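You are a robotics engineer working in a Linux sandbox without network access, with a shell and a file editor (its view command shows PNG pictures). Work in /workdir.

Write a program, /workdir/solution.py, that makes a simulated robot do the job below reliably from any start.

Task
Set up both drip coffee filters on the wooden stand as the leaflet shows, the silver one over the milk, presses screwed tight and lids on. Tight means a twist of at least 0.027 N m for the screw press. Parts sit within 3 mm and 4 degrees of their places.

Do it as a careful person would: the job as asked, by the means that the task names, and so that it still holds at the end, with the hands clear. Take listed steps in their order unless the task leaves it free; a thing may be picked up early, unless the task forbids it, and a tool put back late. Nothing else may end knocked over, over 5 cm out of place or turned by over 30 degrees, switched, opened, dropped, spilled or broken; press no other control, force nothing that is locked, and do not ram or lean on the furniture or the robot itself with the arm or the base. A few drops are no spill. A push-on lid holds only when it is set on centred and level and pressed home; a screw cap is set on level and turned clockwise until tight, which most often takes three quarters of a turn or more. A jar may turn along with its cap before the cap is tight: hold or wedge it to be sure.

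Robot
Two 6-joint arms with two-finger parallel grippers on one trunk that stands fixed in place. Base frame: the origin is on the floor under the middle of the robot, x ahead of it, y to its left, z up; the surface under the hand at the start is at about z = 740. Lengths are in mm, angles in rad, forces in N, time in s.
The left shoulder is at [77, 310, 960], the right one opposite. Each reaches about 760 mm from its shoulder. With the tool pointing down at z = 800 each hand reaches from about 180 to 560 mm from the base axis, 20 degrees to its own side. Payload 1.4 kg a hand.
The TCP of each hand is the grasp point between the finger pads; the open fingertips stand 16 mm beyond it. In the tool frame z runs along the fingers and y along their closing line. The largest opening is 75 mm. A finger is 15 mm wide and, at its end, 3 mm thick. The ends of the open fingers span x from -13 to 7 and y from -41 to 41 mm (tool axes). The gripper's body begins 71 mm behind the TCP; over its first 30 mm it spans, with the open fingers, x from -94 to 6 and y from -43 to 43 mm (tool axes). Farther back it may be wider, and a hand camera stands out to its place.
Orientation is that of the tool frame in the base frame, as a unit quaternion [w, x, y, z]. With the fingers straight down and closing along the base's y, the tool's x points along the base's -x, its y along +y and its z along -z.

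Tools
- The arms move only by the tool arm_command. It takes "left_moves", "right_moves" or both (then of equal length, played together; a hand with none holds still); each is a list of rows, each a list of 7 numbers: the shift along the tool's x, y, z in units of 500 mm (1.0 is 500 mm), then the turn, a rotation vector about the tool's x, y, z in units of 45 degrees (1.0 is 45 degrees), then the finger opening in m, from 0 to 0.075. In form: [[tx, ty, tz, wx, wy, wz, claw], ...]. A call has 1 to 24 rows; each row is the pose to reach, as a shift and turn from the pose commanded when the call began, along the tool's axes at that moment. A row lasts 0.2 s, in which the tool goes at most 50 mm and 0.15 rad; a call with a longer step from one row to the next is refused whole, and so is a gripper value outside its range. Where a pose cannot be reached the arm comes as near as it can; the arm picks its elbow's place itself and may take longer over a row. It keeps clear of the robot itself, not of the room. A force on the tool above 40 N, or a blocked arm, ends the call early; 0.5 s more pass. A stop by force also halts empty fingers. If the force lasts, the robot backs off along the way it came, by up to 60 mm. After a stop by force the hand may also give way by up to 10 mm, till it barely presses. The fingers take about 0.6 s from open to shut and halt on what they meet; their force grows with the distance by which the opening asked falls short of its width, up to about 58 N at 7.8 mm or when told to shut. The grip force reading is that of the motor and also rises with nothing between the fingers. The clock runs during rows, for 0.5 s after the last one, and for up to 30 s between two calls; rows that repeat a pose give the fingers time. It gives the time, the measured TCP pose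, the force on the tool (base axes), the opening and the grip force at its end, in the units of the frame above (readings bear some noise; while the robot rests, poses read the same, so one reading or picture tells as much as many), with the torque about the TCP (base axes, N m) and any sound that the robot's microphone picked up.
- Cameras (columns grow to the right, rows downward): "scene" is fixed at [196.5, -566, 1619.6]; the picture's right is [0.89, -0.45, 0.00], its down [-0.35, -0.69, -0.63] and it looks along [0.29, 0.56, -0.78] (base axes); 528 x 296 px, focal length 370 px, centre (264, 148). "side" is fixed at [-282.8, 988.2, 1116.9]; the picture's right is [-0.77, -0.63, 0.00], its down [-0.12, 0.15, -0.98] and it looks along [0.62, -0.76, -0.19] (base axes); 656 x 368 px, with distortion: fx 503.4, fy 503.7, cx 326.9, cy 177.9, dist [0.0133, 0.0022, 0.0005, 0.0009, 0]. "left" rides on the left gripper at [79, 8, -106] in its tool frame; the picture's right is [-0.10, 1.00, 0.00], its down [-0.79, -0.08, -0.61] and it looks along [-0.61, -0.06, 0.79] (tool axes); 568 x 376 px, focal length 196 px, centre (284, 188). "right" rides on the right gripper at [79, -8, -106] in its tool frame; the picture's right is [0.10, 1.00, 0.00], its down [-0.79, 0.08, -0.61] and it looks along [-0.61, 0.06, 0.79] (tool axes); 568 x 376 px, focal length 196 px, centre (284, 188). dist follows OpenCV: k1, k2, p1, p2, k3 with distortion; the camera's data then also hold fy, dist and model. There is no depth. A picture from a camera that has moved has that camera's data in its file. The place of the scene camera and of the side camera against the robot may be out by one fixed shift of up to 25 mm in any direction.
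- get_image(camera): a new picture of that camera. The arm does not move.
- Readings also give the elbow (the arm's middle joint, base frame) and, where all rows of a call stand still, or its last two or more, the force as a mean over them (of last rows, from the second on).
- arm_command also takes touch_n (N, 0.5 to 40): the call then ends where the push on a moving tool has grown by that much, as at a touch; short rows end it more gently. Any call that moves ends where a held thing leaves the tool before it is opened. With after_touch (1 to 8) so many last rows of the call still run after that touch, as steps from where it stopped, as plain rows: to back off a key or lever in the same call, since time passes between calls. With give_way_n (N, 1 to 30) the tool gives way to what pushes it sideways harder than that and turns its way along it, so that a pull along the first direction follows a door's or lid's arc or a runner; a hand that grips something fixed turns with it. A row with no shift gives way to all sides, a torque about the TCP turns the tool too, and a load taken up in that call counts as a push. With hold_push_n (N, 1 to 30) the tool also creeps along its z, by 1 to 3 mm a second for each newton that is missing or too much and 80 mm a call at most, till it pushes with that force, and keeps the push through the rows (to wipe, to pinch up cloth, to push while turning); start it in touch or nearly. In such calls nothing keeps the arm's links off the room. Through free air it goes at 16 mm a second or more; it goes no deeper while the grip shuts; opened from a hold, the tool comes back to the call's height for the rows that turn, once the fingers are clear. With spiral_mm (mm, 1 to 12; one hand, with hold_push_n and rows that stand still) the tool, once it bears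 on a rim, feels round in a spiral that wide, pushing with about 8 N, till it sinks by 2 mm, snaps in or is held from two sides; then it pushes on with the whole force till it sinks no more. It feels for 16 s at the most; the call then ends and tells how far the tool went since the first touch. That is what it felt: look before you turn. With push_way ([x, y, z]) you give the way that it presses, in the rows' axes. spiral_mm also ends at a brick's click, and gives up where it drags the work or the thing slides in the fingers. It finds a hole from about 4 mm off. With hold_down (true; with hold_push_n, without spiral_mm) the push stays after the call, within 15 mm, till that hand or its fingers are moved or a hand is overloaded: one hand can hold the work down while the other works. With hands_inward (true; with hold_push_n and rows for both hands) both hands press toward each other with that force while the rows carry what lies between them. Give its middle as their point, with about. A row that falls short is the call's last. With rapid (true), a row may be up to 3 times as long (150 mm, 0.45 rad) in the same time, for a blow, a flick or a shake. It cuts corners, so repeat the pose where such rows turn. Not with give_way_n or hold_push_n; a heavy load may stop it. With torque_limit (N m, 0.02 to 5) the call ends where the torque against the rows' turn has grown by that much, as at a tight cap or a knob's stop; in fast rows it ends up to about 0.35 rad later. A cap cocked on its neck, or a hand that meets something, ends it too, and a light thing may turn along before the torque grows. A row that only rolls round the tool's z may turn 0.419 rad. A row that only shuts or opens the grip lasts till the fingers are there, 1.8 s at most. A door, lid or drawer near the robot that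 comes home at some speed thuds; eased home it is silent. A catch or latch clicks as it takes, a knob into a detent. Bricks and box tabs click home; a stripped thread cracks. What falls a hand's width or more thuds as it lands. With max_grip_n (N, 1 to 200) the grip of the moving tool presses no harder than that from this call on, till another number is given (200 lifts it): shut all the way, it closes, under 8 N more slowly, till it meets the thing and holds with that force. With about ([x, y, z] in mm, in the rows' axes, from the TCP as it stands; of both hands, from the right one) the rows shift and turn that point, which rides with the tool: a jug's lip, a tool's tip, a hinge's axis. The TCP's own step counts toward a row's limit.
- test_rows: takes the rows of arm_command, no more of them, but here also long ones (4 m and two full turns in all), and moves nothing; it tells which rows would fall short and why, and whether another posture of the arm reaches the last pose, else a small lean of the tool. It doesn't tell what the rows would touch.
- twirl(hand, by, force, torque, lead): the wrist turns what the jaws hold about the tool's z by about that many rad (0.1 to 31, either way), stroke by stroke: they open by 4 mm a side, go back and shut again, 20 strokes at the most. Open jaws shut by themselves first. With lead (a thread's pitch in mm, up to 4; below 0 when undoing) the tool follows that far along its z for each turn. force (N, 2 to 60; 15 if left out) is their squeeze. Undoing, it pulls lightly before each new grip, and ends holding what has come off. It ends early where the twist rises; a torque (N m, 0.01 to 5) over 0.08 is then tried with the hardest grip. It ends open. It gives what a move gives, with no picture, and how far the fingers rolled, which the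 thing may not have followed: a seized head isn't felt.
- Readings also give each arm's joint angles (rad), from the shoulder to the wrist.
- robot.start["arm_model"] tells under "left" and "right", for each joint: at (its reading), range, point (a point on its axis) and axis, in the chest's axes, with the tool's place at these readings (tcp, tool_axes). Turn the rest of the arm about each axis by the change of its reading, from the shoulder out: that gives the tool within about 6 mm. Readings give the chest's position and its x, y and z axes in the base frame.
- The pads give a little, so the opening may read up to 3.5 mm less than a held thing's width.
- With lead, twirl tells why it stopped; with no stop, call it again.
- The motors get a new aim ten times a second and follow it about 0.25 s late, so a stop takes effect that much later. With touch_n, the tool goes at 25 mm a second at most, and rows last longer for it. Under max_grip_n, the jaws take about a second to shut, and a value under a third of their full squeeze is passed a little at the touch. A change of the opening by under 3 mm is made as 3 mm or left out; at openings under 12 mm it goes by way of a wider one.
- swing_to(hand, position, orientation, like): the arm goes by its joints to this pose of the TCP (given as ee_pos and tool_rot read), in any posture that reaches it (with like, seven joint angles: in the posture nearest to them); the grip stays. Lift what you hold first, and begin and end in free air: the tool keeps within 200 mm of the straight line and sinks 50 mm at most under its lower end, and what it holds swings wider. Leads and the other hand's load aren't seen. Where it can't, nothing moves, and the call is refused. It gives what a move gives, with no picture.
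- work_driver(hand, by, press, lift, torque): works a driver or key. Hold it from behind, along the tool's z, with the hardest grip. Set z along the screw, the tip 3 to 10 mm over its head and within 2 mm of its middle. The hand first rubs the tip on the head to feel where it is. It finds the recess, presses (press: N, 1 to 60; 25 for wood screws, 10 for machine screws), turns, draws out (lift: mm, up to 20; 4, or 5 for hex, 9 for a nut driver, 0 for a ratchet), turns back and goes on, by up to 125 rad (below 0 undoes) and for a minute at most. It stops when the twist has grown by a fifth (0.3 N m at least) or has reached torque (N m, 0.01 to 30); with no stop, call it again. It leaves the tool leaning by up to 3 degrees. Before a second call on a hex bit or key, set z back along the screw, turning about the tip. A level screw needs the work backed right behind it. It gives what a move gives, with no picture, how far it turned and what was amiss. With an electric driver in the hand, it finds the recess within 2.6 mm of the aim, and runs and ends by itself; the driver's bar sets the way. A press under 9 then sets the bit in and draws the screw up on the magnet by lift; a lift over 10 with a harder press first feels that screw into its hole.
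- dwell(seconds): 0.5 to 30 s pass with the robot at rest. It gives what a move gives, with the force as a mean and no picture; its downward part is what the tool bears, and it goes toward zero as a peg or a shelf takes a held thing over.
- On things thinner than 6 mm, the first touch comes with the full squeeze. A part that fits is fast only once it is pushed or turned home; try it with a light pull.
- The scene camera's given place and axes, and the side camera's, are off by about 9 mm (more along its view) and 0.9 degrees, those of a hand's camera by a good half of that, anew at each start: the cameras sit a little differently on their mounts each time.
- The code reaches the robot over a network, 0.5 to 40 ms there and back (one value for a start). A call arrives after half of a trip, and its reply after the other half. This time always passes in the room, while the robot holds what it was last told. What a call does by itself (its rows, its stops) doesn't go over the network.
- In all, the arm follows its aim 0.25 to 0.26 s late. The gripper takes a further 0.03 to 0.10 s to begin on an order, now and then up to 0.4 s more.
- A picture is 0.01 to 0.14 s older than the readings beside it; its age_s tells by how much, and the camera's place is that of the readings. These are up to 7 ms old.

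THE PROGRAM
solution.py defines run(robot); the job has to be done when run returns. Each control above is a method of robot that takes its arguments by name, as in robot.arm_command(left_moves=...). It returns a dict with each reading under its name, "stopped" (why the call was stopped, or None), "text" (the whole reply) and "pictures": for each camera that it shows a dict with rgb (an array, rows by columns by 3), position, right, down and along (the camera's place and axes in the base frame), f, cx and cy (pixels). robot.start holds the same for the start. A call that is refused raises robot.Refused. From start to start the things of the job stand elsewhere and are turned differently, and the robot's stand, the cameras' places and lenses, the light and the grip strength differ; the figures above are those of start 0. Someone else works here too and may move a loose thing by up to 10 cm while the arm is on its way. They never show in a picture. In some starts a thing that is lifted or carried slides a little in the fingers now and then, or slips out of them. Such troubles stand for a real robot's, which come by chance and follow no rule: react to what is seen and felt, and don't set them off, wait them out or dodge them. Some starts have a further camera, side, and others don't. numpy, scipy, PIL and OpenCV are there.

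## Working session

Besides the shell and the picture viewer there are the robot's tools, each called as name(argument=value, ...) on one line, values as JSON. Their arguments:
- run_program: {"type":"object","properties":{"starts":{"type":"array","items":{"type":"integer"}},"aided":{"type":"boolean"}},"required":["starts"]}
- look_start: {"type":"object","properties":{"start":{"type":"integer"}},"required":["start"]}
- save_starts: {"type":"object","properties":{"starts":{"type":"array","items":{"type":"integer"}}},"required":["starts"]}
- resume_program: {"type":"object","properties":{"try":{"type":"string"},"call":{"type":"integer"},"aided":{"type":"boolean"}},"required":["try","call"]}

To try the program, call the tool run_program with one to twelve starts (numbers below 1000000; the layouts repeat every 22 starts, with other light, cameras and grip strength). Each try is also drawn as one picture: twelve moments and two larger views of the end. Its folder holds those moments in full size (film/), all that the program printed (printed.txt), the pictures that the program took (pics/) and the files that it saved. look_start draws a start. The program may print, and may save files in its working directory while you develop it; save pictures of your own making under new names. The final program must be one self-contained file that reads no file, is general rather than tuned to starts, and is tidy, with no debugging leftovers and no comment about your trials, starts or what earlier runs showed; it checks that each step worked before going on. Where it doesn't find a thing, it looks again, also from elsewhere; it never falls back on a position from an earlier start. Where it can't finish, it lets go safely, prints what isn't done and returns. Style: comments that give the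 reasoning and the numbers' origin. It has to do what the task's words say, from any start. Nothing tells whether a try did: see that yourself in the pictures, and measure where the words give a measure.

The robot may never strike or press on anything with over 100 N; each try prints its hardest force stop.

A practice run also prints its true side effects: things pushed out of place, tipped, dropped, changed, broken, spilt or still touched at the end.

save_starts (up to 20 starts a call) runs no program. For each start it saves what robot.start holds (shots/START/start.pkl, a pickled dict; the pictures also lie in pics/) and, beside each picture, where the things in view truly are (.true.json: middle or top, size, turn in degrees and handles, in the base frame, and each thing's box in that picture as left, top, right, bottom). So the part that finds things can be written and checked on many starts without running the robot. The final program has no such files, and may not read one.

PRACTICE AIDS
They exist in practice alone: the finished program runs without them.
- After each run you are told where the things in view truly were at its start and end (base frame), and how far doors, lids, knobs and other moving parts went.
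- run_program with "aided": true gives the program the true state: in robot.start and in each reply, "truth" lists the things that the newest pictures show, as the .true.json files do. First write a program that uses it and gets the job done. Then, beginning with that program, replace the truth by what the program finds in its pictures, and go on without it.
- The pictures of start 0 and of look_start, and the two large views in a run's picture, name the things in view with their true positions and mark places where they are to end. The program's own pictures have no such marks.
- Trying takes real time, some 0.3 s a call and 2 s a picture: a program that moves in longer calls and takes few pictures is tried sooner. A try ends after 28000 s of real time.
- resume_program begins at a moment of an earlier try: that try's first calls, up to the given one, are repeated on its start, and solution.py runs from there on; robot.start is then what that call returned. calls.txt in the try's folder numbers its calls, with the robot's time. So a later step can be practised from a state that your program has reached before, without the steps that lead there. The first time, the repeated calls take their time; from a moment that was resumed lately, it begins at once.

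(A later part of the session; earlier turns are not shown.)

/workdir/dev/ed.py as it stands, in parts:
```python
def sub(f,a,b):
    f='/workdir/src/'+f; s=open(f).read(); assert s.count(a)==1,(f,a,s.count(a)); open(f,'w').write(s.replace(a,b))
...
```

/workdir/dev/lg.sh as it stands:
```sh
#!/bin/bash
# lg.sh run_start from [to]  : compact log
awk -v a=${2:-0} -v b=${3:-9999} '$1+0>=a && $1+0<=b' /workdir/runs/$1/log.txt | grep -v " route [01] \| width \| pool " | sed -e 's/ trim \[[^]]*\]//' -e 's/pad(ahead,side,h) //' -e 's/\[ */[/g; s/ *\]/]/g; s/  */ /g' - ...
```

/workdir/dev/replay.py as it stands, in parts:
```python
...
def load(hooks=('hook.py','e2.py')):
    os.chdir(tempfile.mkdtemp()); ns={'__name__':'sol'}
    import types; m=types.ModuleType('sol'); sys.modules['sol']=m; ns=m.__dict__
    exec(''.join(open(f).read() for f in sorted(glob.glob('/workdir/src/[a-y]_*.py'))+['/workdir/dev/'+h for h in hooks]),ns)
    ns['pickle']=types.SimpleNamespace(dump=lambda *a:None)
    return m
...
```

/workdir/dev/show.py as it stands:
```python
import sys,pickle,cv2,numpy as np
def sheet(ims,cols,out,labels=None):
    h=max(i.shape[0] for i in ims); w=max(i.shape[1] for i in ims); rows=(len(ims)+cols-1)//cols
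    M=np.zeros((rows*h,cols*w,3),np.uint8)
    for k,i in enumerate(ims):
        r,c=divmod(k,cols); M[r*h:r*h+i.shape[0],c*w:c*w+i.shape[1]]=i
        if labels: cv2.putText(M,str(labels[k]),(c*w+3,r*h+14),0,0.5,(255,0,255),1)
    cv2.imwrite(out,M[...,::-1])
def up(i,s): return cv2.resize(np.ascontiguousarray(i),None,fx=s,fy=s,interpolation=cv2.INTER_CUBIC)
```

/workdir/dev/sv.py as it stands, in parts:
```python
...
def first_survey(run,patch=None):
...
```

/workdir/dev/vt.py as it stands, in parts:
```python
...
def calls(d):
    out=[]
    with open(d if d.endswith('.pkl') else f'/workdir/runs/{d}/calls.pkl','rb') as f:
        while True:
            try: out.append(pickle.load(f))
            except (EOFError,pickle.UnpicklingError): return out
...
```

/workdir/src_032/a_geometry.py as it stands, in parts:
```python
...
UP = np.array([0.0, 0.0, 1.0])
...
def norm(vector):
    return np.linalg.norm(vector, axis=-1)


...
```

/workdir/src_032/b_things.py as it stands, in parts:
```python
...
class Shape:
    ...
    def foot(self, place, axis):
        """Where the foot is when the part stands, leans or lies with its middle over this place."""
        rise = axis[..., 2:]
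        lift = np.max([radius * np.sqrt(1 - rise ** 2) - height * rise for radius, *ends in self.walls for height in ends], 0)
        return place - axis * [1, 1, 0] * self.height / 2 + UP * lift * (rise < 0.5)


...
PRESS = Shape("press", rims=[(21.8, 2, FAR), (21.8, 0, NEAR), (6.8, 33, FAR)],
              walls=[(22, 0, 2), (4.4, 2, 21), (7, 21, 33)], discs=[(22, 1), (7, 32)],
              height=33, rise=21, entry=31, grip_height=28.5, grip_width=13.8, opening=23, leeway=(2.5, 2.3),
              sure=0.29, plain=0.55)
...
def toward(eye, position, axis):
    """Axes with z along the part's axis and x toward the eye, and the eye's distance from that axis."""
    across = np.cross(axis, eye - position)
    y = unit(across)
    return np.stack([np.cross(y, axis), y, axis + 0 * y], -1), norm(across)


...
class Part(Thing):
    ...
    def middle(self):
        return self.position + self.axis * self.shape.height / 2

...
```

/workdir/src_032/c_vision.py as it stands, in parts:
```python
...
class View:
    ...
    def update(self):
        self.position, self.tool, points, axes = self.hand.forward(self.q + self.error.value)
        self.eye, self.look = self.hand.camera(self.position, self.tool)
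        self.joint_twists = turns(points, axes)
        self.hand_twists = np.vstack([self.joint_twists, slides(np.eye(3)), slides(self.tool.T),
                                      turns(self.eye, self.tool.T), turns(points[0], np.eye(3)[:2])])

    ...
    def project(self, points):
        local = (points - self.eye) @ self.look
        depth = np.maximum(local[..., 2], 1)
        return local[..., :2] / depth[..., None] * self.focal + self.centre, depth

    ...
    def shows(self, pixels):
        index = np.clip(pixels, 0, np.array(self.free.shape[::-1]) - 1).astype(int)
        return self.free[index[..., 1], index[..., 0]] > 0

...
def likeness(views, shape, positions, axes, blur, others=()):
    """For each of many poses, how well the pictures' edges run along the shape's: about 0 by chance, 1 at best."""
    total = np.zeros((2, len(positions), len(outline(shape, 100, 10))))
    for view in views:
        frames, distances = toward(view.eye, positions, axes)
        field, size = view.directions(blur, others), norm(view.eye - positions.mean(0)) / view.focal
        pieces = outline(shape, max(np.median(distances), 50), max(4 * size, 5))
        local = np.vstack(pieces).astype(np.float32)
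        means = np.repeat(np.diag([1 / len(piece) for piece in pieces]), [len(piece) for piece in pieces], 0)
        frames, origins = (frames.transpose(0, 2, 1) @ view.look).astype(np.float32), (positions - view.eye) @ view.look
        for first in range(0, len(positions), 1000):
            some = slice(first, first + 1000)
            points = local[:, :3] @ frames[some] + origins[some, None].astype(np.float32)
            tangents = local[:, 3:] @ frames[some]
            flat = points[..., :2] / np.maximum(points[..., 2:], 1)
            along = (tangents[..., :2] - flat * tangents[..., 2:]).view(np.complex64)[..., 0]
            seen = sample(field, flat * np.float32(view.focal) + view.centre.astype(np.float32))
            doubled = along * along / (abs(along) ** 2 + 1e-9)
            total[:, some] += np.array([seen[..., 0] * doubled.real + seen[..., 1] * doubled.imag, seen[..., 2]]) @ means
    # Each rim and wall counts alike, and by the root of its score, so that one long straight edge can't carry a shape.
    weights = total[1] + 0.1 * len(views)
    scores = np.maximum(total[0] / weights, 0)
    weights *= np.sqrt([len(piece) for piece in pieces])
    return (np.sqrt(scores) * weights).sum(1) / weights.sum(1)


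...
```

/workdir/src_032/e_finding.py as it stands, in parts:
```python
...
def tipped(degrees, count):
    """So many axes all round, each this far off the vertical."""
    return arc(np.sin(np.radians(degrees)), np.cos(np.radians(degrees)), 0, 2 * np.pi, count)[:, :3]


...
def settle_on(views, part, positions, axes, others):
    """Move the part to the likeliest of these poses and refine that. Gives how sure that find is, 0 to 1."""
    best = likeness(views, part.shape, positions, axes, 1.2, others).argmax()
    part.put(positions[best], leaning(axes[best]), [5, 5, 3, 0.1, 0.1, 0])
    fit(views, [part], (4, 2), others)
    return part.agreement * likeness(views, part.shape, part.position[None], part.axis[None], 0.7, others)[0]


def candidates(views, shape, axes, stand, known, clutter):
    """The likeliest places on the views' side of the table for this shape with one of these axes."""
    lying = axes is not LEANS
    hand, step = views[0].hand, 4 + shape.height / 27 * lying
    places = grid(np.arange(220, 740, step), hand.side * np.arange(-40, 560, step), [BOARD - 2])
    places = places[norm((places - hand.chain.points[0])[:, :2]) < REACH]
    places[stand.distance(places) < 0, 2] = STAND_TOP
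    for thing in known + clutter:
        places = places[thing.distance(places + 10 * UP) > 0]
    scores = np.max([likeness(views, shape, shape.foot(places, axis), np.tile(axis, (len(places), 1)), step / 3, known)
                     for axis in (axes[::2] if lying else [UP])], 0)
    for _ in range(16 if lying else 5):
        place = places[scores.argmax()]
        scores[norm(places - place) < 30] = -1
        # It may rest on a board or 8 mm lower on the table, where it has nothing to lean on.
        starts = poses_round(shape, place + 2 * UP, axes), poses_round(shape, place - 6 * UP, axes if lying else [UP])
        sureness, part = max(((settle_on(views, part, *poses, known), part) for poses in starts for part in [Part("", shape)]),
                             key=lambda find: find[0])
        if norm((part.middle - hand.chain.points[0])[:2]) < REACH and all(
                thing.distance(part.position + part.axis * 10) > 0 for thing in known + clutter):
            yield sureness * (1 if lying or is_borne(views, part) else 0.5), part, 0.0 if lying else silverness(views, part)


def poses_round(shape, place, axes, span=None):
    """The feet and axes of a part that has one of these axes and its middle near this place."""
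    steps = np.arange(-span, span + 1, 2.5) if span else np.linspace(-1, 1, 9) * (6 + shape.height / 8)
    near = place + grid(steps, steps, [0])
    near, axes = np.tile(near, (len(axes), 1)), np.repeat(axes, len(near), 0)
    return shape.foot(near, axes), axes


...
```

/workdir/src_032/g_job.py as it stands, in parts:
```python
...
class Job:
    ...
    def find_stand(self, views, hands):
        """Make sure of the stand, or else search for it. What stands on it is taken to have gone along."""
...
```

```bash
cd /workdir; for s in 0 3 4 6 65; do echo "== $s"; grep -E "LAY|SETBACK|pool press|spot|surveyed" runs/033_start$s/log.txt | sed -E 's/surveyed (\[[^]]*\] t[0-9]+\/[0-9]+ |\? ){6}((\[[^]]*\] t[0-9]+\/[0-9]+ |\? ){2}).*/surveyed \2/' | cut -c1-130 | head -32; done
```

```text
== 0
44 60s pool press [0.57, 0.53, 0.1] [-313.19, 193.06]
44 60s surveyed [-0.1  2.9  0.5] t0/0 [ 4.1 -0.3  0.4] t0/0 
44 60s spot 60 None
44 60s spot 9.4 (array([ 288.5, -188.5,  776. ]), array([ 0.7, -0.7, -0.2]))
44 60s LAY red filter's press right 55 -1.3013227060819723 (array([ 288.5, -188.5,  776. ]), array([ 0.7, -0.7, -0.2]))
106 172s pool press [0.54, 0.24, 0.21, 0.18] [193.55]
150 261s pool press [0.48, 0.23, 0.22, 0.21] [193.56]
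194 350s pool press [0.49, 0.22, 0.2, 0.2] [193.62]
194 350s surveyed [-0.1  2.7  0.5] t0/0 [ 29.  -20.6  20.1] t99/113 
338 570s SETBACK the red filter's press wasn't found
387 640s pool press [0.53, 0.28, 0.21, 0.2] [193.79]
432 726s pool press [0.48, 0.22, 0.22, 0.2] [193.59]
476 815s pool press [0.49, 0.22, 0.21, 0.19] [193.8]
476 815s surveyed [-0.1  2.8  0.5] t0/0 [ 29.1 -20.5  20.1] t99/113 
476 815s SETBACK the red filter's press wasn't found
524 911s pool press [0.53, 0.28, 0.21, 0.19] [193.89]
569 998s pool press [0.47, 0.22, 0.22, 0.2] [193.57]
613 1088s pool press [0.48, 0.22, 0.22, 0.19] [193.79]
613 1088s surveyed [-0.1  2.7  0.5] t0/0 [ 29.  -20.6  20.1] t99/113 
613 1088s SETBACK the red filter's press wasn't found
== 3
45 60s pool press [0.58, 0.54, 0.18, 0.18] [-265.93, 383.22]
45 60s surveyed [3.9 1.  0.6] t0/0 [-1.4 -3.5  0.7] t0/0 
45 60s spot 60 None
45 60s spot 9.5 (array([288.5, 188.5, 776. ]), array([ 0.7,  0.7, -0.2]))
45 60s LAY silver filter's press left 55 7.961005263410151 (array([288.5, 188.5, 776. ]), array([ 0.7,  0.7, -0.2]))
107 171s pool press [0.6, 0.28, 0.23, 0.21] [-266.77]
151 258s pool press [0.59, 0.26, 0.26, 0.21] [-266.75]
195 346s pool press [0.58, 0.29, 0.27, 0.2] [-266.75, 0.0]
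195 346s surveyed [-1.9  2.6 -1.2] t118/113 [-1.2 -3.5  0.8] t0/0 
227 407s spot 20 None
227 407s spot 20 None
227 407s spot 7.9 (array([390., 160., 740.]), array([0., 0., 1.]))
248 449s SETBACK the red filter's glass isn't where it was
295 515s pool press [0.62, 0.29, 0.22, 0.2] [-266.91]
340 606s pool press [0.61, 0.27, 0.26, 0.2] [-266.9]
384 694s pool press [0.59, 0.29, 0.28, 0.2] [-266.78, 0.0]
384 694s surveyed [-1.5  2.4  0.1] t112/113 [-1.2 -3.2  0.7] t0/0 
500 867s spot 3.0 (array([382.5, 207.5, 760. ]), array([ 0.5, -0.5,  0.8]))
520 893s SETBACK the fingers didn't come to the silver filter's press
570 963s pool press [0.63, 0.26, 0.2, 0.19] [-266.87]
615 1047s pool press [0.61, 0.28, 0.19, 0.19] [-266.83]
659 1135s pool press [0.59, 0.31, 0.2, 0.17] [-266.73, 0.0]
659 1135s surveyed [-1.9  3.1 -1.2] t117/113 [-1.7 -3.7  0.4] t0/0 
659 1135s spot 3.0 (array([382.5, 207.5, 760. ]), array([ 0.5, -0.5,  0.8]))
678 1185s SETBACK the fingers didn't come to the silver filter's press
728 1255s pool press [0.65, 0.19, 0.19, 0.18] [-266.91]
773 1339s pool press [0.62, 0.19, 0.18, 0.18] [-266.85]
817 1427s pool press [0.6, 0.19, 0.29, 0.17] [-266.76]
817 1427s surveyed [-4.1  3.2  0.2] t116/113 [-1.7 -3.7  0.4] t0/0 
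817 1427s SETBACK the silver filter's press wasn't found
865 1521s pool press [0.64, 0.21, 0.19, 0.18] [-267.07]
910 1605s pool press [0.61, 0.2, 0.19, 0.18] [-266.96]
== 4
46 64s pool press [0.59, 0.52, 0.15, 0.15] [-403.96, 293.95]
46 64s surveyed [0.3 0.5 0.5] t0/0 [ 0.9 -2.1  0.6] t0/0 
46 64s spot 60 None
46 64s spot 9.1 (array([ 288.5, -188.5,  776. ]), array([ 0.7, -0.7, -0.2]))
46 64s LAY red filter's press right 55 -41.909764333570266 (array([ 288.5, -188.5,  776. ]), array([ 0.7, -0.7, -0.2]))
108 179s pool press [0.54, 0.27, 0.26, 0.23] [293.78]
152 267s pool press [0.52, 0.34, 0.24, 0.24] [294.3, 0.0]
152 267s surveyed [0.5 0.5 0.4] t0/0 [-0.1 -1.1  0. ] t114/116 
174 323s spot 20 None
174 323s spot 20 None
174 323s spot 7.5 (array([390.,   0., 740.]), array([0., 0., 1.]))
280 471s spot 20 None
280 471s spot 20 None
280 471s spot 20 None
280 471s spot 17.5 (array([390., -40., 740.]), array([0., 0., 1.]))
572 966s spot 2.3 (array([322.5, -47.5, 760. ]), array([0.5, 0.5, 0.8]))
639 1071s pool press [0.51, 0.48, 0.29, 0.22] [-55.41]
639 1071s surveyed [-1.   0.3  2. ] t0/0 [-1.  -0.2  0.5] t0/0 
644 1106s SETBACK the red filter's press isn't where it was
694 1178s pool press [0.57, 0.5, 0.29, 0.22] [-22.12, 0.0]
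694 1178s surveyed [-1.   0.3  2. ] t0/0 [-0.5 -1.3 -0. ] t0/0 
== 6
44 59s pool press [0.56, 0.56, 0.15, 0.13] [-344.66, 404.9]
44 59s surveyed [3.3 1.9 0.4] t0/0 [-2.4 -2.1  0.4] t0/0 
44 59s spot 60 None
44 59s spot 9.1 (array([ 334.2, -175.7,  776. ]), array([-0.3,  1. , -0.2]))
44 59s LAY red filter's press right 55 -5.227900489820369 (array([ 334.2, -175.7,  776. ]), array([-0.3,  1. , -0.2]))
107 174s pool press [0.57, 0.24, 0.24, 0.23] [404.92]
151 262s pool press [0.58, 0.21, 0.2, 0.18] [404.83]
195 350s pool press [0.56, 0.23, 0.21, 0.2] [404.74]
195 350s surveyed [3.4 1.8 0.4] t0/0 [-7.8 -1.9 20.1] t99/113 
338 557s SETBACK the silver filter's press wasn't found
388 632s pool press [0.59, 0.22, 0.21, 0.2] [404.93]
433 718s pool press [0.58, 0.19, 0.18, 0.17] [404.88]
477 806s pool press [0.57, 0.17, 0.16, 0.16] [404.67]
477 806s surveyed [3.4 1.7 0.4] t0/0 [-7.5 -2.1 20.1] t99/113 
477 806s SETBACK the silver filter's press wasn't found
526 907s pool press [0.57, 0.23, 0.2, 0.18] [404.82]
571 990s pool press [0.57, 0.24, 0.22, 0.18] [404.8]
615 1078s pool press [0.56, 0.2, 0.17, 0.16] [404.63]
615 1078s surveyed [3.5 1.7 0.4] t0/0 [-7.6 -2.  20.1] t99/113 
615 1078s SETBACK the silver filter's press wasn't found
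== 65
44 59s pool press [0.64, 0.56, 0.19, 0.14] [286.82, -312.18]
44 59s surveyed [-0.5  1.7  0.5] t0/0 [ 2.  -2.5  0.3] t0/0 
44 59s spot 60 None
44 59s spot 9.1 (array([334.2, 175.7, 776. ]), array([-0.3, -1. , -0.2]))
44 59s LAY silver filter's press left 55 -21.420898248074067 (array([334.2, 175.7, 776. ]), array([-0.3, -1. , -0.2]))
107 174s pool press [0.62, 0.3, 0.3, 0.24] [-312.47, 0.0]
107 174s surveyed [104.5 -56.4  -8.1] t106/0 [ 2.1 -2.5  0.3] t0/0 
129 229s spot 20 None
129 229s spot 20 None
129 229s spot 7.7 (array([360.,  80., 740.]), array([0., 0., 1.]))
159 281s SETBACK the left arm was stopped: stopped in row 6 (left hand): the held thing left the tool; the commanded pose is now t
215 359s pool press [0.6, 0.3, 0.26, 0.26] [-312.55, 0.0]
215 359s surveyed [105.7 -52.1  -9.8] t109/0 [ 1.9 -2.6  0.3] t0/0 
215 359s spot 20 None
215 359s spot 20 None
215 359s spot 20 None
215 359s spot 20 None
215 359s spot 20 None
215 359s spot 20 None
215 359s spot 2.5 (array([347.3, 117.2, 768. ]), array([-0.4, -0.9,  0. ]))
361 586s SETBACK no hand can turn the silver filter's press the right way up
410 655s pool press [0.62, 0.26, 0.22, 0.22] [-312.68]
455 740s pool press [0.59, 0.25, 0.23, 0.23] [-312.64]
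499 828s pool press [0.59, 0.24, 0.23, 0.22] [-312.56]
499 828s surveyed [105.  -52.5  -9.8] t109/0 [ 1.2 -2.9  0.3] t0/0 
499 828s SETBACK the silver filter's press wasn't found
547 924s pool press [0.61, 0.29, 0.26, 0.22] [-312.71, 0.0]
547 924s surveyed ? [ 1.7 -3.1  0.2] t0/0 
547 924s SETBACK no hand can turn the silver filter's press the right way up
596 1018s pool press [0.6, 0.26, 0.25, 0.23] [-312.7]
641 1103s pool press [0.59, 0.24, 0.24, 0.22] [-312.63]
685 1191s pool press [0.58, 0.24, 0.23, 0.22] [-312.56]
```

```bash
cd /workdir; cat dev/later.py; echo ----; cat dev/sv.py; echo ----; cat dev/t61.py; echo; echo ----; cat dev/replay.py | head -60
```

```text
"""later(run, a, b) -> J in the state of the survey that ends at call b, and that survey's rounds of views"""
from snap import *
def later(d,a,b):
    C=vt.calls(d); looks={n for _,n,*_ in vt.calls(f'/workdir/runs/{d}/snaps.pkl')}
    first=min(n for n in looks if a<n<=b)
    for name,n,J,arm,part in cases(d,['sits_right'],ns=[first]): break
    rounds=[[]]; last=None
    for i in range(a,b+1):
        if C[i][0]=='get_image' and i not in looks:
            c=C[i][1]['camera']; arm=J.arms[c=='right']; arm.play=arm.play*0
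            if c=='left' and last=='right': rounds.append([])
            rounds[-1].append(m.View(arm,C[i][2]['pictures'][c],75)); last=c
    return J,rounds
def mine(p): return m.G['turn'].T@(np.array(p,float)-m.G['true'])+m.G['mine']
----
"""first survey of a recorded run, from its pictures alone"""
import sys,pickle,glob,os; sys.path.insert(0,'/workdir/dev')
import replay,numpy as np,vt,cv2
def first_survey(run,patch=None):
    m=replay.load(hooks=('hook.py',)); m._dump=lambda *a:None
    if patch: patch(m)
    n=[int(l.split()[0]) for l in open(f'/workdir/runs/{run}/log.txt') if ' surveyed' in l][0]
    C=[]
    with open(f'/workdir/runs/{run}/calls.pkl','rb') as f:
        for i in range(n+1): C.append(pickle.load(f))
    class R:
        start=C[0][2]; n=0; t=0; Refused=KeyError
    T={}
    for c in C: T.update({(t['name'],'press' in t['name'] and t['centre'][1]>0):t for t in c[2].get('truth',[]) if 'size' in t})
    R.all=R.seen=list(T.values()); m.G['r']=R; J=m.Job(R)
    P=[(k['camera'],r['pictures'][k['camera']]) for nm,k,r in C if nm=='get_image']
    rounds=[[]]
    for i,p in enumerate(P):
        if i and p[0]=='left' and P[i-1][0]=='right': rounds.append([])
        rounds[-1].append(p)
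    def look_round(shift):
        if not rounds: return []
        pics=rounds.pop(0); views=[]
        for arm in J.arms:
            own=[m.View(arm,p,75.) for c,p in pics if c==arm.name]
            if not arm.mount_shift.any(): own.insert(0,m.View(arm,R.start['pictures'][arm.name],75.)); m.fit_camera_mount(own)
            views+=own
        J.views=getattr(J,'views',[])+views
        return views
    J.look_round=look_round; J.survey(); return m,J,R.all
----
"""first surveys of recorded runs with the fallen search on: errors, and the best false find of each kind"""
import sys,time; sys.path.insert(0,'/workdir/dev')
from sv import *
for run in sys.argv[2:]:
    S=[]; t0=time.process_time()
    def patch(m):
        old=m.candidates; fp=m.find_parts
        def cand(views,shape,axes,*a):
            o=list(old(views,shape,axes,*a)); S.extend((s,p,axes is not m.LEANS or shape is m.UPTURNED) for s,p,sv in o); return o
        m.candidates=cand; m.find_parts=lambda *a:fp(*a[:-1],sys.argv[1]=='1')
    try: m,J,T=first_survey(run,patch)
    except Exception as e: print(run,repr(e)); continue
    def off(p):
        c=[t for t in T if any(k in t['name'] for k in m.KEY[p.shape.name])]
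        return min([m.norm(m.to_true(p.middle)-t['centre']) for t in c]+[999])
    bad=[(p.name,round(off(p)),round(p.lean),p.shape is m.UPTURNED) for p in J.parts for t in [m.true_of(p,T)] if not p.found or t is None or off(p)>7 or abs(p.lean-t['tilt'])>5 or p.shape is m.UPTURNED]
    o=[]
    for k in m.LEVELS:
        f=[max([s for s,p,fl in S if p.shape.name==k.name and fl==w and off(p)>45]+[0]) for w in (0,1)]
        tr=min(max([s for s,p,fl in S if p.shape.name==k.name and not fl and m.norm(p.middle-q.middle)<12]+[0]) for q in J.parts if q.kind is k)
        o.append('%s %d/%d/%d'%(k.name[0],100*tr,100*f[0],100*f[1]))
    print(run[1:3],run[-2:],*o,'%ds'%(time.process_time()-t0),*bad,flush=True)

----
"""Replay a recorded run through the current code: replay(dir, hookfile, watch)"""
import sys,os,pickle,glob,tempfile
sys.path.insert(0,'/workdir/dev')
import vt
class End(BaseException): pass
class Fake:
    class Refused(Exception): pass
    def __init__(s,C): s.C=C; s.start=C[0][2]; s.i=0
    def __getattr__(s,name):
        def call(**kw):
            if s.i+1>=len(s.C): raise End(f'ended at {s.i+1}')
            if s.C[s.i+1][0]!=name: raise End(f'diverged at {s.i+1} {name}')
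            s.i+=1; return s.C[s.i][2]
        return call
def load(hooks=('hook.py','e2.py')):
    os.chdir(tempfile.mkdtemp()); ns={'__name__':'sol'}
    import types; m=types.ModuleType('sol'); sys.modules['sol']=m; ns=m.__dict__
    exec(''.join(open(f).read() for f in sorted(glob.glob('/workdir/src/[a-y]_*.py'))+['/workdir/dev/'+h for h in hooks]),ns)
    ns['pickle']=types.SimpleNamespace(dump=lambda *a:None)
    return m
def replay(d,watch=None,hooks=('hook.py','e2.py'),patch=None):
    m=load(hooks); R=Fake(vt.calls(d)); old=m.note
    if patch: patch(m)
    def note(*a):
        old(*a)
        if watch: watch(m,R.i,*a)
    m.note=note
    try: m.run(R)
    except End as e: print(e)
    return m,open('log.txt').read()
def shots(d,W,kinds=None,r=75,size=500,hooks=('hook.py','e2.py')):
    """overlay pictures at the given call numbers (also where the program failed)"""
    from vt import crop,overlay
    ims={}; last={}
    def patch(m):
        old=m.Arm.look
        def look(s): last['v']=old(s); last['n']=s.robot.n; last['arm']=s; return last['v']
        m.Arm.look=look
    def watch(m,i,kind,*a):
        if i in W and last.get('n')==i and 'job' in m.G:
            J=m.G['job']; v=last['v']; T=[t for t in J.things() if m.norm(t.position-v.position)<170]
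            ims[i]=crop(overlay(v,T,4),v,v.position+v.tool@[0,0,30],r,4,size)
            if i==max(W) and kind not in('hold','width'): raise End('done')
    m,log=replay(d,watch,hooks,patch); return [ims[k] for k in sorted(ims)],log
```

```bash
cd /workdir; W=170 dev/lg.sh 033_start7 44 75 | cut -c1-170 | head -30; echo; grep -E "LAY|SETBACK|pool saucer|spot|surveyed" runs/033_start9/log.txt | sed -E 's/surveyed (\[[^]]*\] t[0-9]+\/[0-9]+ |\? ){2}((\[[^]]*\] t[0-9]+\/[0-9]+ |\? ){2}).*/surveyed \2/' | cut -c1-130 | head; echo; W=150 dev/lg.sh 033_start3 500 522; echo;  W=150 dev/lg.sh 033_start65 129 160
```

```text
44 58s surveyed [4.7 -2.3 -0.5] t0/0 [-0.8 -3.4 0.1] t0/0 [-1.1 -2.1 0.8] t0/0 [0.9 1.5 0.9] t0/0 [1.8 -0.2 0.6] t0/0 [-0.2 -4.8 0.2] t0/0 [2.9 2.5 0.6] t20/21 [-2.1 -3.1
44 58s spot 16.8 (array([327.9, 232.2, 800.5]), array([0.2, 0.9, -0.3]))
44 58s LAY red saucer left 50 -11.149708113545575 (array([327.9, 232.2, 800.5]), array([0.2, 0.9, -0.3]))
44 58s route -26 1
46 82s sight a0.84 [1.6 1.4 0.5] t0/0
48 84s sight a0.82 [1.7 1.5 0.5] t0/0
50 86s sight a0.73 [1.7 1.5 0.5] t0/0
50 86s grasp miss [0.2 0.3 1.5]
54 90s hold a0.76 [0.1 -0. 17.] tilt 50.1 0.1 [4.2 0.7 0.6] t0/0
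54 90s route -2 1
57 99s hold a0.84 [0.9 0.2 19.] tilt 50.5 0.3 [1. 2.2 3.1] t108/108
58 100s SETBACK Traceback (most recent call last):
59 102s spot 3.7 (array([390., 200., 740.]), array([0., 0., 1.]))
62 112s hold a0.70 [1.9 0.1 18.6] tilt 50.9 0.2 [1.2 2.3 -0.2] t0/0
66 119s route -18 1

46 62s pool saucer [0.7, 0.66, 0.32, 0.27] [-0.51, 0.72]
46 62s surveyed [-1.9 -0.3  1.3] t0/0 [1.1 2.  0.9] t0/0 
46 62s spot 17.0 (array([327.9, 232.2, 800.5]), array([ 0.2,  0.9, -0.3]))
46 62s LAY red filter's saucer left 50 -10.955963192119812 (array([327.9, 232.2, 800.5]), array([ 0.2,  0.9, -0.3]))
108 172s pool saucer [0.64, 0.31, 0.29, 0.24] [0.73, -0.73]
108 172s surveyed [-1.8 -0.4  1.1] t0/0 [-1.   1.  -0.3] t2/180 
163 268s spot 20 None
163 268s spot 20 None
163 268s spot 17.1 (array([297.9, 232.2, 801.4]), array([ 0.2,  0.9, -0.3]))
229 368s pool saucer [0.66, 0.5, 0.31, 0.28] [0.73, 0.0]

500 867s seated rel [-0.2 0.4 1.7] true [1.4 0.1 0.] t0.6/0 a 0.62 0.60 0.78 0.86 F [0.9 0.7 -0.1]
500 867s spot 3.0 (array([382.5, 207.5, 760.]), array([0.5, -0.5, 0.8]))
500 867s route -22 1
501 873s route -29 1
503 877s sight a0.71 [-2.1 3. 0.1] t113/113
505 879s sight a0.67 [-2.3 3.3 0.2] t113/113
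507 880s sight a0.59 [-2.5 3.5 -0.3] t113/113
507 880s grasp miss [-0.3 -1. 4.5]
510 883s sight a0.61 [-2.7 3.6 -0.5] t113/113
510 883s grasp miss [1.7 0.7 4.4]
513 886s sight a0.68 [-2.6 3.6 -0.6] t113/113
513 886s grasp miss [-1.1 0.9 3.9]
516 888s sight a0.62 [-2.5 3.6 -0.2] t113/113
516 888s grasp miss [-0.3 0.7 2.9]
519 891s sight a0.62 [-2.5 3.7 -0.3] t113/113
519 891s grasp miss [-0.4 0.4 3.3]
520 893s SETBACK the fingers didn't come to the silver press
521 895s route -2 1

129 229s seated rel [0.1 0.4 -0.3] true [0.1 0.9 0.] t0.2/0 a 0.77 0.77 F [0.4 -0.9 -0.3]
129 229s plan red glass [(13.7, 'right', 65), (3.3, 'right', 70), (0.1, 'left', 30)]
129 229s spot 20 None
129 229s spot 20 None
129 229s spot 7.7 (array([360., 80., 740.]), array([0., 0., 1.]))
129 229s route -16 1
130 235s route -16 1
132 240s sight a0.66 [0.2 -1.5 2.3] t13/13
134 241s sight a0.61 [0.1 -1.7 2.5] t12/13
136 243s sight a0.62 [0.4 -1.7 2.4] t12/13
136 243s grasp miss [-0.1 0.5 0.6]
140 247s hold a0.53 [-0.1 0.4 58.5] tilt 64.8 -0.4 [2.4 -2.9 8.] t13/13
143 254s hold a0.55 [0.8 0.5 59.4] tilt 66.3 -0.3 [-0.8 -1.3 3.7] t0/1
147 261s plan red glass [(0.3, 'left', 30), (0.1, 'left', 30), (0.1, 'left', 30)]
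148 268s route -19 1
150 271s sight a0.92 [-2. -3.1 -0.2] t0/0
152 273s sight a0.89 [-1.5 -2.6 -0.3] t0/0
154 275s sight a0.83 [-1.2 -2.3 -0.3] t0/0
154 275s grasp miss [0.6 0. 1.2]
158 279s hold a0.77 [0.5 -0.1 59.2] tilt 30.1 0.1 [0.9 -2. 1.] t0/0
159 281s SETBACK the left arm was stopped: stopped in row 6 (left hand): the held thing left the tool; the commanded pose is now the measured one
```

```bash
cd /workdir; cat dev/snap.py; cat dev/vt.py; cat > dev/t68.py <<'EOF'
"""survey pictures of a lying press"""
import sys; sys.path.insert(0,'/workdir/dev')
from sv import *
def second(run):
    """J after the first survey, the views of the second survey, and the truth then"""
    m,J,T=first_survey(run)
    ns=[int(l.split()[0]) for l in open(f'/workdir/runs/{run}/log.txt') if ' surveyed' in l]
    a=[int(l.split()[0]) for l in open(f'/workdir/runs/{run}/log.txt') if ' hold ' in l][1]
    P=[];T={}
    with open(f'/workdir/runs/{run}/calls.pkl','rb') as f:
        for i in range(ns[1]+1):
            c=pickle.load(f)
            if i>a and c[0]=='get_image':
                P.append((c[1]['camera'],c[2]['pictures'][c[1]['camera']])); T.update({(t['name'],'press' in t['name'] and t['centre'][1]>0):t for t in c[2].get('truth',[]) if 'size' in t})
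    rounds=[[]]
    for i,(c,p) in enumerate(P):
        if i and c=='left' and P[i-1][0]=='right': rounds.append([])
        arm=J.arms[c=='right']; arm.play=arm.play*0; rounds[-1].append(m.View(arm,p,75.))
    for r in rounds: J.find_stand(r,[])
    return m,J,rounds,list(T.values())
if __name__=='__main__':
    rows=[]
    for run in sys.argv[1:]:
        m,J,rounds,T=second(run); t=[t for t in T if 'press' in t['name'] and t['tilt']>60][0]; print(t)
        p=m.G['turn'].T@(np.array(t['centre'],float)-m.G['true'])+m.G['mine']; ims=[]
        for v in sum(rounds,[]):
            px,d=v.project(p[None])
            if v.shows(px)[0] and v.hand.side*p[1]>0:
                r=int(40*v.focal/d[0]); im=cv2.getRectSubPix(v.image,(2*r,2*r),tuple(map(float,px[0]))); ims.append(cv2.resize(im,(160,160),interpolation=cv2.INTER_CUBIC).clip(0,255).astype(np.uint8))
        print(run,len(ims),[len(r) for r in rounds]); ims=(ims+[np.zeros((160,160,3),np.uint8)]*8)[:8]; rows.append(np.hstack(ims))
    cv2.imwrite('/workdir/pics/a.png',np.vstack(rows)[...,::-1])
EOF
timeout 570 python dev/t68.py 033_start0 033_start3 033_start6 033_start65
```

```text
"""cases(run, kinds) -> (name, n, J, arm, part, truth lookup); the job is in the state just before that look"""
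import sys,pickle,numpy as np
sys.path.insert(0,'/workdir/dev')
import replay,vt
m=replay.load(hooks=('hook.py',)); m._dump=lambda *a:None; m.note=lambda *a:None
np.set_printoptions(precision=1,suppress=True,linewidth=190)
def cases(d,kinds,shapes=None,ns=None):
    C=vt.calls(d)
    class R:
        start=C[0][2]; Refused=KeyError
        def get_image(s,camera): return C[s.n][2]
    r=R(); m.G['r']=r; J=m.Job(r)
    for name,n,ai,pi,S in vt.calls(f'/workdir/runs/{d}/snaps.pkl'):
        if name not in kinds or n>=len(C) or ns and n not in ns: continue
        J.stand=m.Stand([0,0],0); J.clutter=[m.Box([0,0],0,c['half'],c['top']) for c in S['clutter']]
        for t,s in zip([J.stand]+J.parts+J.clutter,[S['stand']]+S['parts']+S['clutter']):
            t.put(s['position'],s['turn'],np.zeros(6)); t.__dict__.update({k:s[k] for k in ('seated','tight','may_be_seated') if k in s})
        for a,s in zip(J.arms,S['arms']):
            a.error.value[:]=s['value']; a.__dict__.update({k:v for k,v in s.items() if k!='value'}); a.grasp=s.get('grasp',s['hold']); a.held=None if s['held'] is None else J.parts[s['held']]
            a.reading=next(C[i][2] for i in range(n,-1,-1) if C[i][0]!='get_image')
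        m.G.update(S['gauge']); r.n=n; r.seen=[t for t in C[n][2].get('truth',[]) if 'size' in t]
        arm=J.arms[ai]; part=arm.held if pi is None else J.parts[pi]
        if shapes is None or part.shape.name in shapes: yield name,n,J,arm,part
def rel(J,arm,part):
    """(mine, true) offsets from the seat in the hand's heading"""
    t=m.true_of(part); u=m.true_of(part.below or J.stand); Y=m.rot(m.UP*np.arctan2(-arm.pose[1][0,1],arm.pose[1][1,1]))
    mine=(part.position-(part.below.position if part.below else J.stand.recess(part.side)))*[1,1,0]@Y+m.UP*(part.position[2]-J.seat(part)[2])
    if not(t and u): return mine,None
    c=np.array(u['centre'],float)
    if part.below is None:
        d=m.rot(m.UP*np.radians(u['yaw']))[:,0]*60; c=min(c+d,c-d,key=lambda p:m.norm(p[:2]-t['centre'][:2]))
    return mine,(np.array(t['centre'])-c)*[1,1,0]@Y+m.UP*(t['centre'][2]-part.shape.height/2-J.seat(part)[2])
import sys,pickle,time,glob; sys.path.insert(0,'/workdir/dev')
exec(''.join(open(f).read() for f in sorted(glob.glob('/workdir/src/[a-y]_*.py'))))
from show import *; from truth import truth
np.set_printoptions(precision=1,suppress=True,linewidth=190)
def start(s): return pickle.load(open(f'/workdir/shots/{s}/start.pkl','rb'))
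SH={'glass of':GLASS,'tumbler':GLASS,'saucer':SAUCER,'chamber':CHAMBER,'screw press':PRESS,'filter lid':LID}
def true_things(T):
    out=[]
    for t in T:
        if 'stand' in t['name']: out.insert(0,Stand(t['centre'][:2],np.radians(t['yaw'])))
        for k,sh in SH.items():
            if k in t['name'] and t['tilt']<2: out.append(Part(t['name'],sh,[*t['centre'][:2],t['foot_top_z'][0]]))
    return out
def overlay(v,things,s=2,col=(0,255,0),others=None,mask=False):
    im=up(v.image.clip(0,255).astype(np.uint8),s)
    if mask: im[up(v.free,s)==0,2]=160
    for t in things:
        P,T=t.edges(v.eye,3.5*norm(v.eye-t.position)/v.focal); px,n,_=v.normals(P,T); k=v.shows(px)
        for o in (others or things): k&=~o.hides(v.eye,P)
        for u in px[k]: cv2.circle(im,tuple(((u*s-.5)*16).astype(int).tolist()),9,col,-1,cv2.LINE_AA,4)
    return im
def crop(im,v,X,r,s=2,size=400):
    u=(v.project(np.array(X,float))[0]*s).astype(int); r=int(r*s); im=np.pad(im,((r,r),(r,r),(0,0))); u=u.clip(0,np.array(im.shape[1::-1])-2*r)
    return cv2.resize(im[u[1]:u[1]+2*r,u[0]:u[0]+2*r],(size,size),interpolation=cv2.INTER_AREA if 2*r>size else cv2.INTER_LINEAR)
def resid(V,things,acc,maxd=400,reach=2):
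    for v in V:
        for t in things:
            if norm(v.eye-t.position)>maxd: continue
            loc,tg,n,w=match(v,t,things,reach)
            if not len(loc): continue
            P=t.position+loc@t.turn.T; miss,wr=v.misfit(P,tg,n); g=wr[:,:3]@t.turn; e=(v.eye-t.position)@t.turn
            for l,m,gg,ww in zip(loc,miss,g,w):
                if t.name=='stand':
                    c=np.array([np.sign(l[0])*60,0]); r=norm(l[:2]-c)
                    if abs(r-RECESS_RADIUS)<.1: o=unit(l[:2]-c); key=('stand','recess',0)
                    else: ax=int(abs(abs(l[1])-STAND_HALF[1])<.01); o=np.eye(2)[ax]*np.sign(l[ax]); key=('stand','xy'[ax],round(l[2]))
                    key+=('near' if o@(e[:2]-l[:2])>0 else 'far',)
                else:
                    r=round(float(norm(l[:2])),1); o=unit(l[:2]); z=round(float(l[2]),1); sh=t.shape
                    nm=t.name.replace('filter ','')[:12]
                    if any(abs(r-a)<.06 and abs(z-b)<.06 for a,b,_ in sh.rims): key=(nm,r,z,'near' if o@unit(e[:2])>0.5 else 'far' if o@unit(e[:2])<-0.5 else 'side')
                    else: key=(nm,r,'wall','')
                acc.setdefault(key,[]).append((m,gg[:2]@o,gg[2],ww))
def report(acc):
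    last=None
    for k in sorted(acc,key=str):
        a=np.array(acc[k]); w=a[:,3]/(1+(a[:,0]/0.7)**2); g=np.hypot(a[:,1],a[:,2]); sg=np.sign(a[:,1]+1e-9)
        d=-a[:,0]*sg/g
        print(('\n%-13s'%k[0] if k[0]!=last else '')+' |%s %s %s: %+.1f~%.1f w%.1f'%(*k[1:],np.median(d),1.48*np.median(abs(d-np.median(d))),a[:,3].mean()),end=''); last=k[0]
    print()
def calls(d):
    out=[]
    with open(d if d.endswith('.pkl') else f'/workdir/runs/{d}/calls.pkl','rb') as f:
        while True:
            try: out.append(pickle.load(f))
            except (EOFError,pickle.UnpicklingError): return out
def pics(C,cam): return [r['pictures'][cam] for n,k,r in C if n=='get_image' and k['camera']==cam]
def survey_views(d):
    C=calls(d); st=C[0][2]; H=[Hand(st,h) for h in ('left','right')]
    V=[[View(h,p,75) for p in [st['pictures'][h.name]]+pics(C,h.name)] for h in H]
    T={}
    for n,k,r in C:
        for t in r.get('truth',[]):
            if 'size' in t: T[t['name'],t['centre'][1]>0]=t
    return H,V,list(T.values())
NOTES=[]
def note(*a): NOTES.append(a)
{'name': 'screw press', 'centre': [277.0, -182.0, 753.0], 'size': [44.0, 44.0, 33.0], 'yaw': -167.0, 'tilt': 113, 'foot_top_z': [720.0, 786.0]}
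033_start0 12 [20, 20, 20]
{'name': 'screw press', 'centre': [308.0, 195.0, 753.0], 'size': [44.0, 44.0, 33.0], 'yaw': -46.0, 'tilt': 113, 'foot_top_z': [720.0, 786.0]}
033_start3 14 [20, 20, 20]
{'name': 'screw press', 'centre': [334.0, -159.0, 753.0], 'size': [44.0, 44.0, 33.0], 'yaw': 159.0, 'tilt': 113, 'foot_top_z': [720.0, 786.0]}
033_start6 18 [20, 20, 20]
{'name': 'screw press', 'centre': [334.0, 159.0, 753.0], 'size': [44.0, 44.0, 33.0], 'yaw': 15.0, 'tilt': 113, 'foot_top_z': [720.0, 786.0]}
033_start65 3 [20]
```

View /workdir/pics/a.png

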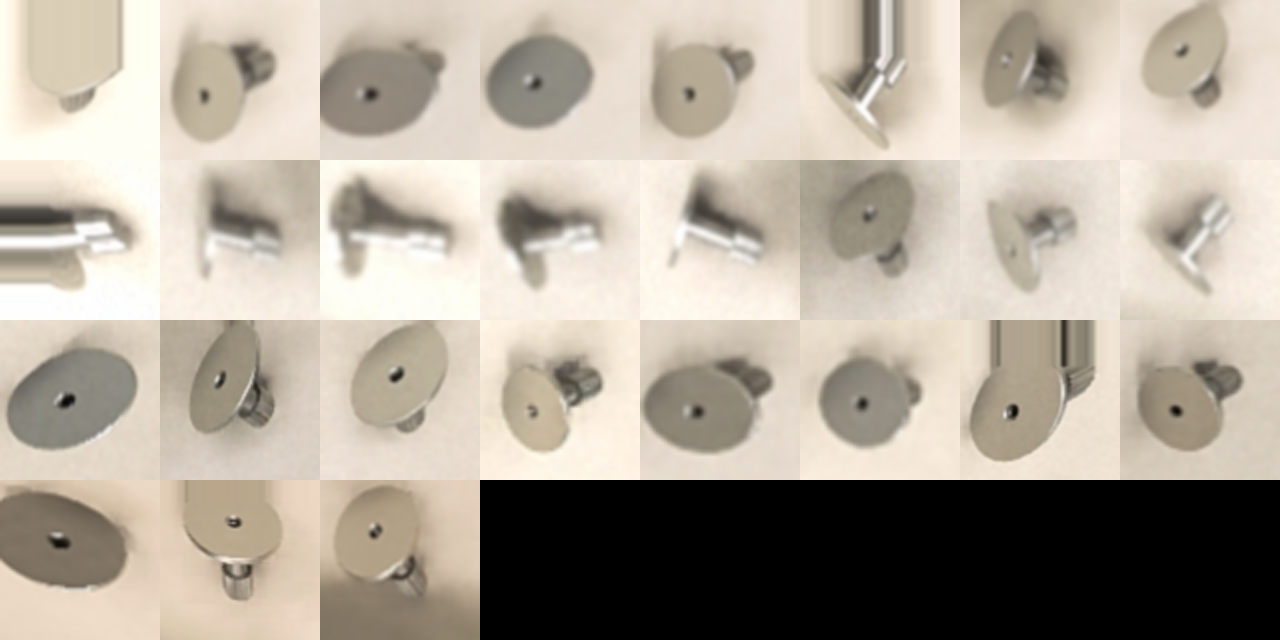

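```bash
cd /workdir; cat > dev/t69.py <<'EOF'
import sys; sys.path.insert(0,'/workdir/dev')
from t68 import *
for run in sys.argv[1:]:
    m,J,rounds,T=second(run); t=[t for t in T if 'press' in t['name'] and t['tilt']>60][0]
    p=m.G['turn'].T@(np.array(t['centre'],float)-m.G['true'])+m.G['mine']
    known=[J.stand]+[q for q in J.parts if q.kind in (m.SAUCER,m.LID,m.CHAMBER)]
    N,F=m.NEAR,m.FAR
    S={'old':m.PRESS,
       'a':m.replace(m.PRESS,rims=[(22,0,N),(22,0,F)],walls=[(22,0,2),(7,21,33)]),
       'b':m.replace(m.PRESS,rims=[(22,0,N),(22,0,F),(6.8,33,m.ALL)],walls=[(22,0,2),(7,26,33)]),
       'c':m.replace(m.PRESS,rims=[(22,0,N),(22,0,F)],walls=[(22,0,2),(7,26,33)])}
    for k,sh in S.items():
        o=[]
        for side in (1,-1):
            V=[v for v in rounds[0] if v.hand.side==side]
            for s,q,_ in m.candidates(V,sh,m.tipped(113,36),J.stand,known,J.clutter): o.append((round(s,2),round(m.norm(q.middle-p)),round(q.lean),q.middle[:2].round()))
        o.sort(key=lambda e:-e[0]); print(run[-2:],k,'true',[e[:3] for e in o if e[1]<20][:2],'false',[(e[0],e[3]) for e in o if e[1]>=20][:3],flush=True)
EOF
(timeout 560 python dev/t69.py 033_start0 033_start3 033_start4 > /tmp/a.txt 2>&1 &) ; timeout 560 python dev/t69.py 033_start6 033_start65; sleep 45; cat /tmp/a.txt
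python - <<'EOF'
import pickle
with open('/workdir/runs/033_start3/calls.pkl','rb') as f:
    for i in range(521):
        c=pickle.load(f)
        if i>=502 and c[0]=='arm_command': print(i,c[2]['left_ee_pos'],c[2]['left_contact_force'])
EOF
```

```text
t6 old true [] false [(0.25, array([695., 309.])), (0.2, array([ 455., -185.])), (0.19, array([ 412., -227.]))]
t6 a true [] false [(0.4, array([426., 354.])), (0.38, array([ 412., -219.])), (0.36, array([ 412., -231.]))]
t6 b true [] false [(0.36, array([425., 413.])), (0.36, array([426., 367.])), (0.36, array([ 412., -231.]))]
t6 c true [] false [(0.62, array([426., 343.])), (0.61, array([426., 374.])), (0.6, array([ 412., -204.]))]
65 old true [] false [(0.3, array([ 667., -366.])), (0.29, array([711., 222.])), (0.2, array([717., 339.]))]
65 a true [] false [(0.36, array([383., 358.])), (0.36, array([ 412., -241.])), (0.34, array([381., 277.]))]
65 b true [] false [(0.39, array([ 412., -254.])), (0.37, array([380., 253.])), (0.37, array([ 411., -235.]))]
65 c true [] false [(0.61, array([ 412., -247.])), (0.59, array([ 412., -281.])), (0.59, array([ 411., -235.]))]
t0 old true [] false [(0.24, array([635., 273.])), (0.2, array([747., 242.])), (0.18, array([725., 318.]))]
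t0 a true [] false [(0.39, array([ 419., -244.])), (0.34, array([412., 219.])), (0.34, array([ 419., -379.]))]
t0 b true [] false [(0.34, array([ 420., -240.])), (0.33, array([407., 246.])), (0.33, array([ 420., -252.]))]
t0 c true [] false [(0.56, array([ 417., -301.])), (0.56, array([ 419., -373.])), (0.55, array([ 420., -241.]))]
t3 old true [(0.28, 4, 113)] false [(0.23, array([ 637., -381.])), (0.21, array([691., 292.])), (0.2, array([ 424., -255.]))]
t3 a true [] false [(0.37, array([ 424., -255.])), (0.36, array([ 424., -218.])), (0.36, array([ 424., -347.]))]
t3 b true [] false [(0.4, array([ 423., -278.])), (0.37, array([ 425., -229.])), (0.37, array([ 425., -210.]))]
t3 c true [] false [(0.63, array([ 424., -353.])), (0.62, array([ 425., -205.])), (0.62, array([ 420., -292.]))]
t4 old true [] false [(0.27, array([ 664., -406.])), (0.24, array([735., 262.])), (0.22, array([730., 210.]))]
t4 a true [] false [(0.37, array([411., 357.])), (0.36, array([ 419., -242.])), (0.34, array([ 419., -229.]))]
502 [326.4, 218.5, 829.5] [0.7, 0.6, 0.2]
504 [318.0, 211.8, 777.3] [0.6, 0.8, 0.5]
506 [315.6, 208.1, 759.3] [-0.1, 2.1, 4.2]
508 [316.7, 211.3, 761.6] [0.2, -1.0, -0.1]
509 [317.0, 209.8, 758.9] [-0.7, 2.9, 7.1]
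511 [315.5, 211.1, 760.6] [-0.3, 0.3, 0.0]
512 [315.5, 209.5, 758.9] [-0.4, 3.2, 8.6]
514 [315.6, 210.2, 759.3] [0.4, 0.9, -0.7]
515 [316.5, 209.5, 758.7] [0.6, 2.9, 8.8]
517 [315.7, 210.9, 759.4] [0.3, -0.6, -1.1]
518 [316.2, 209.5, 758.6] [0.1, 4.0, 9.0]
520 [315.7, 211.0, 759.2] [-0.1, -0.2, 0.2]
```

```bash
cd /workdir; cat dev/ed.py; python - <<'EOF'
import sys; sys.path.insert(0,'/workdir/dev')
from ed import *
sub('c_vision.py','''        frames, distances = toward(view.eye, positions, axes)
''','''        frames, distances = toward(view.eye, positions, axes)
        eyes = ((view.eye - positions)[:, None] @ frames).astype(np.float32)
''')
sub('c_vision.py','''            doubled = along * along''','''            if shape is PRESS and (eyes[some, 0, 2] < 0).any():
                # A press that lies with its foot toward the camera hides its stem and knob behind its disc.
                crossings = local[:, :3] + (eyes[some] - local[:, :3]) * (local[:, 2] / (local[:, 2] - eyes[some, :, 2]))[..., None]
                seen[(eyes[some, :, 2] < 0) & (local[:, 2] > 2) & (norm(crossings) < shape.radius)] = 0
            doubled = along * along''')
EOF
sed -i "s/^    S={'old':m.PRESS,/    S={'old':m.PRESS}; S2={/" dev/t69.py
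(timeout 560 python dev/t69.py 033_start0 033_start3 033_start4 > /tmp/a.txt 2>&1 &) ; timeout 560 python dev/t69.py 033_start6 033_start65; sleep 30; cat /tmp/a.txt
```

```text
def sub(f,a,b):
    f='/workdir/src/'+f; s=open(f).read(); assert s.count(a)==1,(f,a,s.count(a)); open(f,'w').write(s.replace(a,b))
def between(f,a,b,new):
    """replace from the start of a up to (not including) b; b=None: to the end"""
    f='/workdir/src/'+f; s=open(f).read(); assert s.count(a)==1,(f,a,s.count(a)); i=s.index(a); j=len(s) if b is None else s.index(b,i+1); open(f,'w').write(s[:i]+new+s[j:])
t6 old true [(0.52, 3, 116)] false [(0.24, array([698., 312.])), (0.21, array([583., 406.])), (0.2, array([ 586., -218.]))]
65 old true [] false [(0.28, array([714., 325.])), (0.28, array([ 666., -361.])), (0.27, array([705.,  79.]))]
t0 old true [] false [(0.29, array([636., 273.])), (0.27, array([671., 193.])), (0.18, array([ 420., -247.]))]
t3 old true [(0.28, 4, 113)] false [(0.28, array([ 683., -320.])), (0.23, array([ 628., -378.])), (0.22, array([694., 294.]))]
```

```bash
cd /workdir; python - <<'EOF'
import sys; sys.path.insert(0,'/workdir/dev')
from ed import *
sub('e_finding.py','''    scores = np.max([likeness(views, shape, shape.foot(places, axis), np.tile(axis, (len(places), 1)), step / 3, known)
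                     for axis in (axes[::2] if lying else [UP])], 0)
''','''    scores = np.max([likeness(views, shape, shape.foot(places + lift * UP, axis), np.tile(axis, (len(places), 1)), step / 3, known)
                     for axis, lift in (itertools.product(axes[::2], (2, -6)) if lying else [(UP, 0)])], 0)
''')
EOF
cat > dev/t70.py <<'EOF'
import sys,time; sys.path.insert(0,'/workdir/dev')
from t68 import *
for run in sys.argv[1:]:
    m,J,rounds,T=second(run); t=[t for t in T if 'press' in t['name'] and t['tilt']>60][0]
    p=m.G['turn'].T@(np.array(t['centre'],float)-m.G['true'])+m.G['mine']
    known=[J.stand]+[q for q in J.parts if q.kind in (m.SAUCER,m.LID,m.CHAMBER)]
    for nr in (1,3):
        o=[]; t0=time.process_time()
        for side in (1,-1):
            V=[v for v in sum(rounds[:nr],[]) if v.hand.side==side]
            for s,q,_ in m.candidates(V,m.PRESS,m.tipped(113,36),J.stand,known,J.clutter): o.append((round(s,2),round(m.norm(q.middle-p)),round(q.lean),q.middle[:2].round()))
        V=[v for v in sum(rounds[:nr],[]) if v.hand.side*p[1]>0]; q=m.Part('',m.PRESS); s=m.settle_on(V,q,*m.poses_round(m.PRESS,p*[1,1,0]+[0,0,740],m.tipped(113,36)),known)
        o.sort(key=lambda e:-e[0]); print(run[-2:],nr,'direct %.2f a%.2f'%(s,q.agreement),(q.middle-p).round(1),'true',[e[:3] for e in o if e[1]<20][:2],'false',[(e[0],e[3]) for e in o if e[1]>=20][:2],'%ds'%(time.process_time()-t0),flush=True)
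EOF
(timeout 560 python dev/t70.py 033_start0 033_start3 033_start4 > /tmp/a.txt 2>&1 &) ; timeout 560 python dev/t70.py 033_start6 033_start65; sleep 60; cat /tmp/a.txt
```

```text
t6 1 direct 0.46 a0.86 [-2.6  1.1  0.7] true [(0.52, 3, 116)] false [(0.24, array([698., 312.])), (0.21, array([583., 406.]))] 39s
t6 3 direct 0.46 a0.80 [-2.2  0.7  1.2] true [(0.46, 3, 113)] false [(0.26, array([700., 304.])), (0.21, array([ 587., -216.]))] 106s
65 1 direct 0.44 a0.81 [-1.3 -0.3  0.2] true [] false [(0.28, array([714., 325.])), (0.27, array([705.,  79.]))] 39s
65 3 direct 0.44 a0.81 [-1.3 -0.3  0.2] true [] false [(0.28, array([714., 325.])), (0.27, array([705.,  79.]))] 38s
t0 1 direct 0.24 a0.79 [ 0.6 -2.7  1.1] true [] false [(0.29, array([636., 273.])), (0.26, array([648., 267.]))] 41s
t0 3 direct 0.42 a0.77 [-0.3 -1.6  0.9] true [(0.43, 2, 113)] false [(0.29, array([636., 270.])), (0.29, array([649., 267.]))] 111s
t3 1 direct 0.24 a0.51 [-2.2  4.3  2. ] true [(0.28, 4, 114)] false [(0.28, array([ 683., -320.])), (0.22, array([694., 294.]))] 38s<string>:607: RuntimeWarning: divide by zero encountered in divide
<string>:607: RuntimeWarning: invalid value encountered in multiply
```

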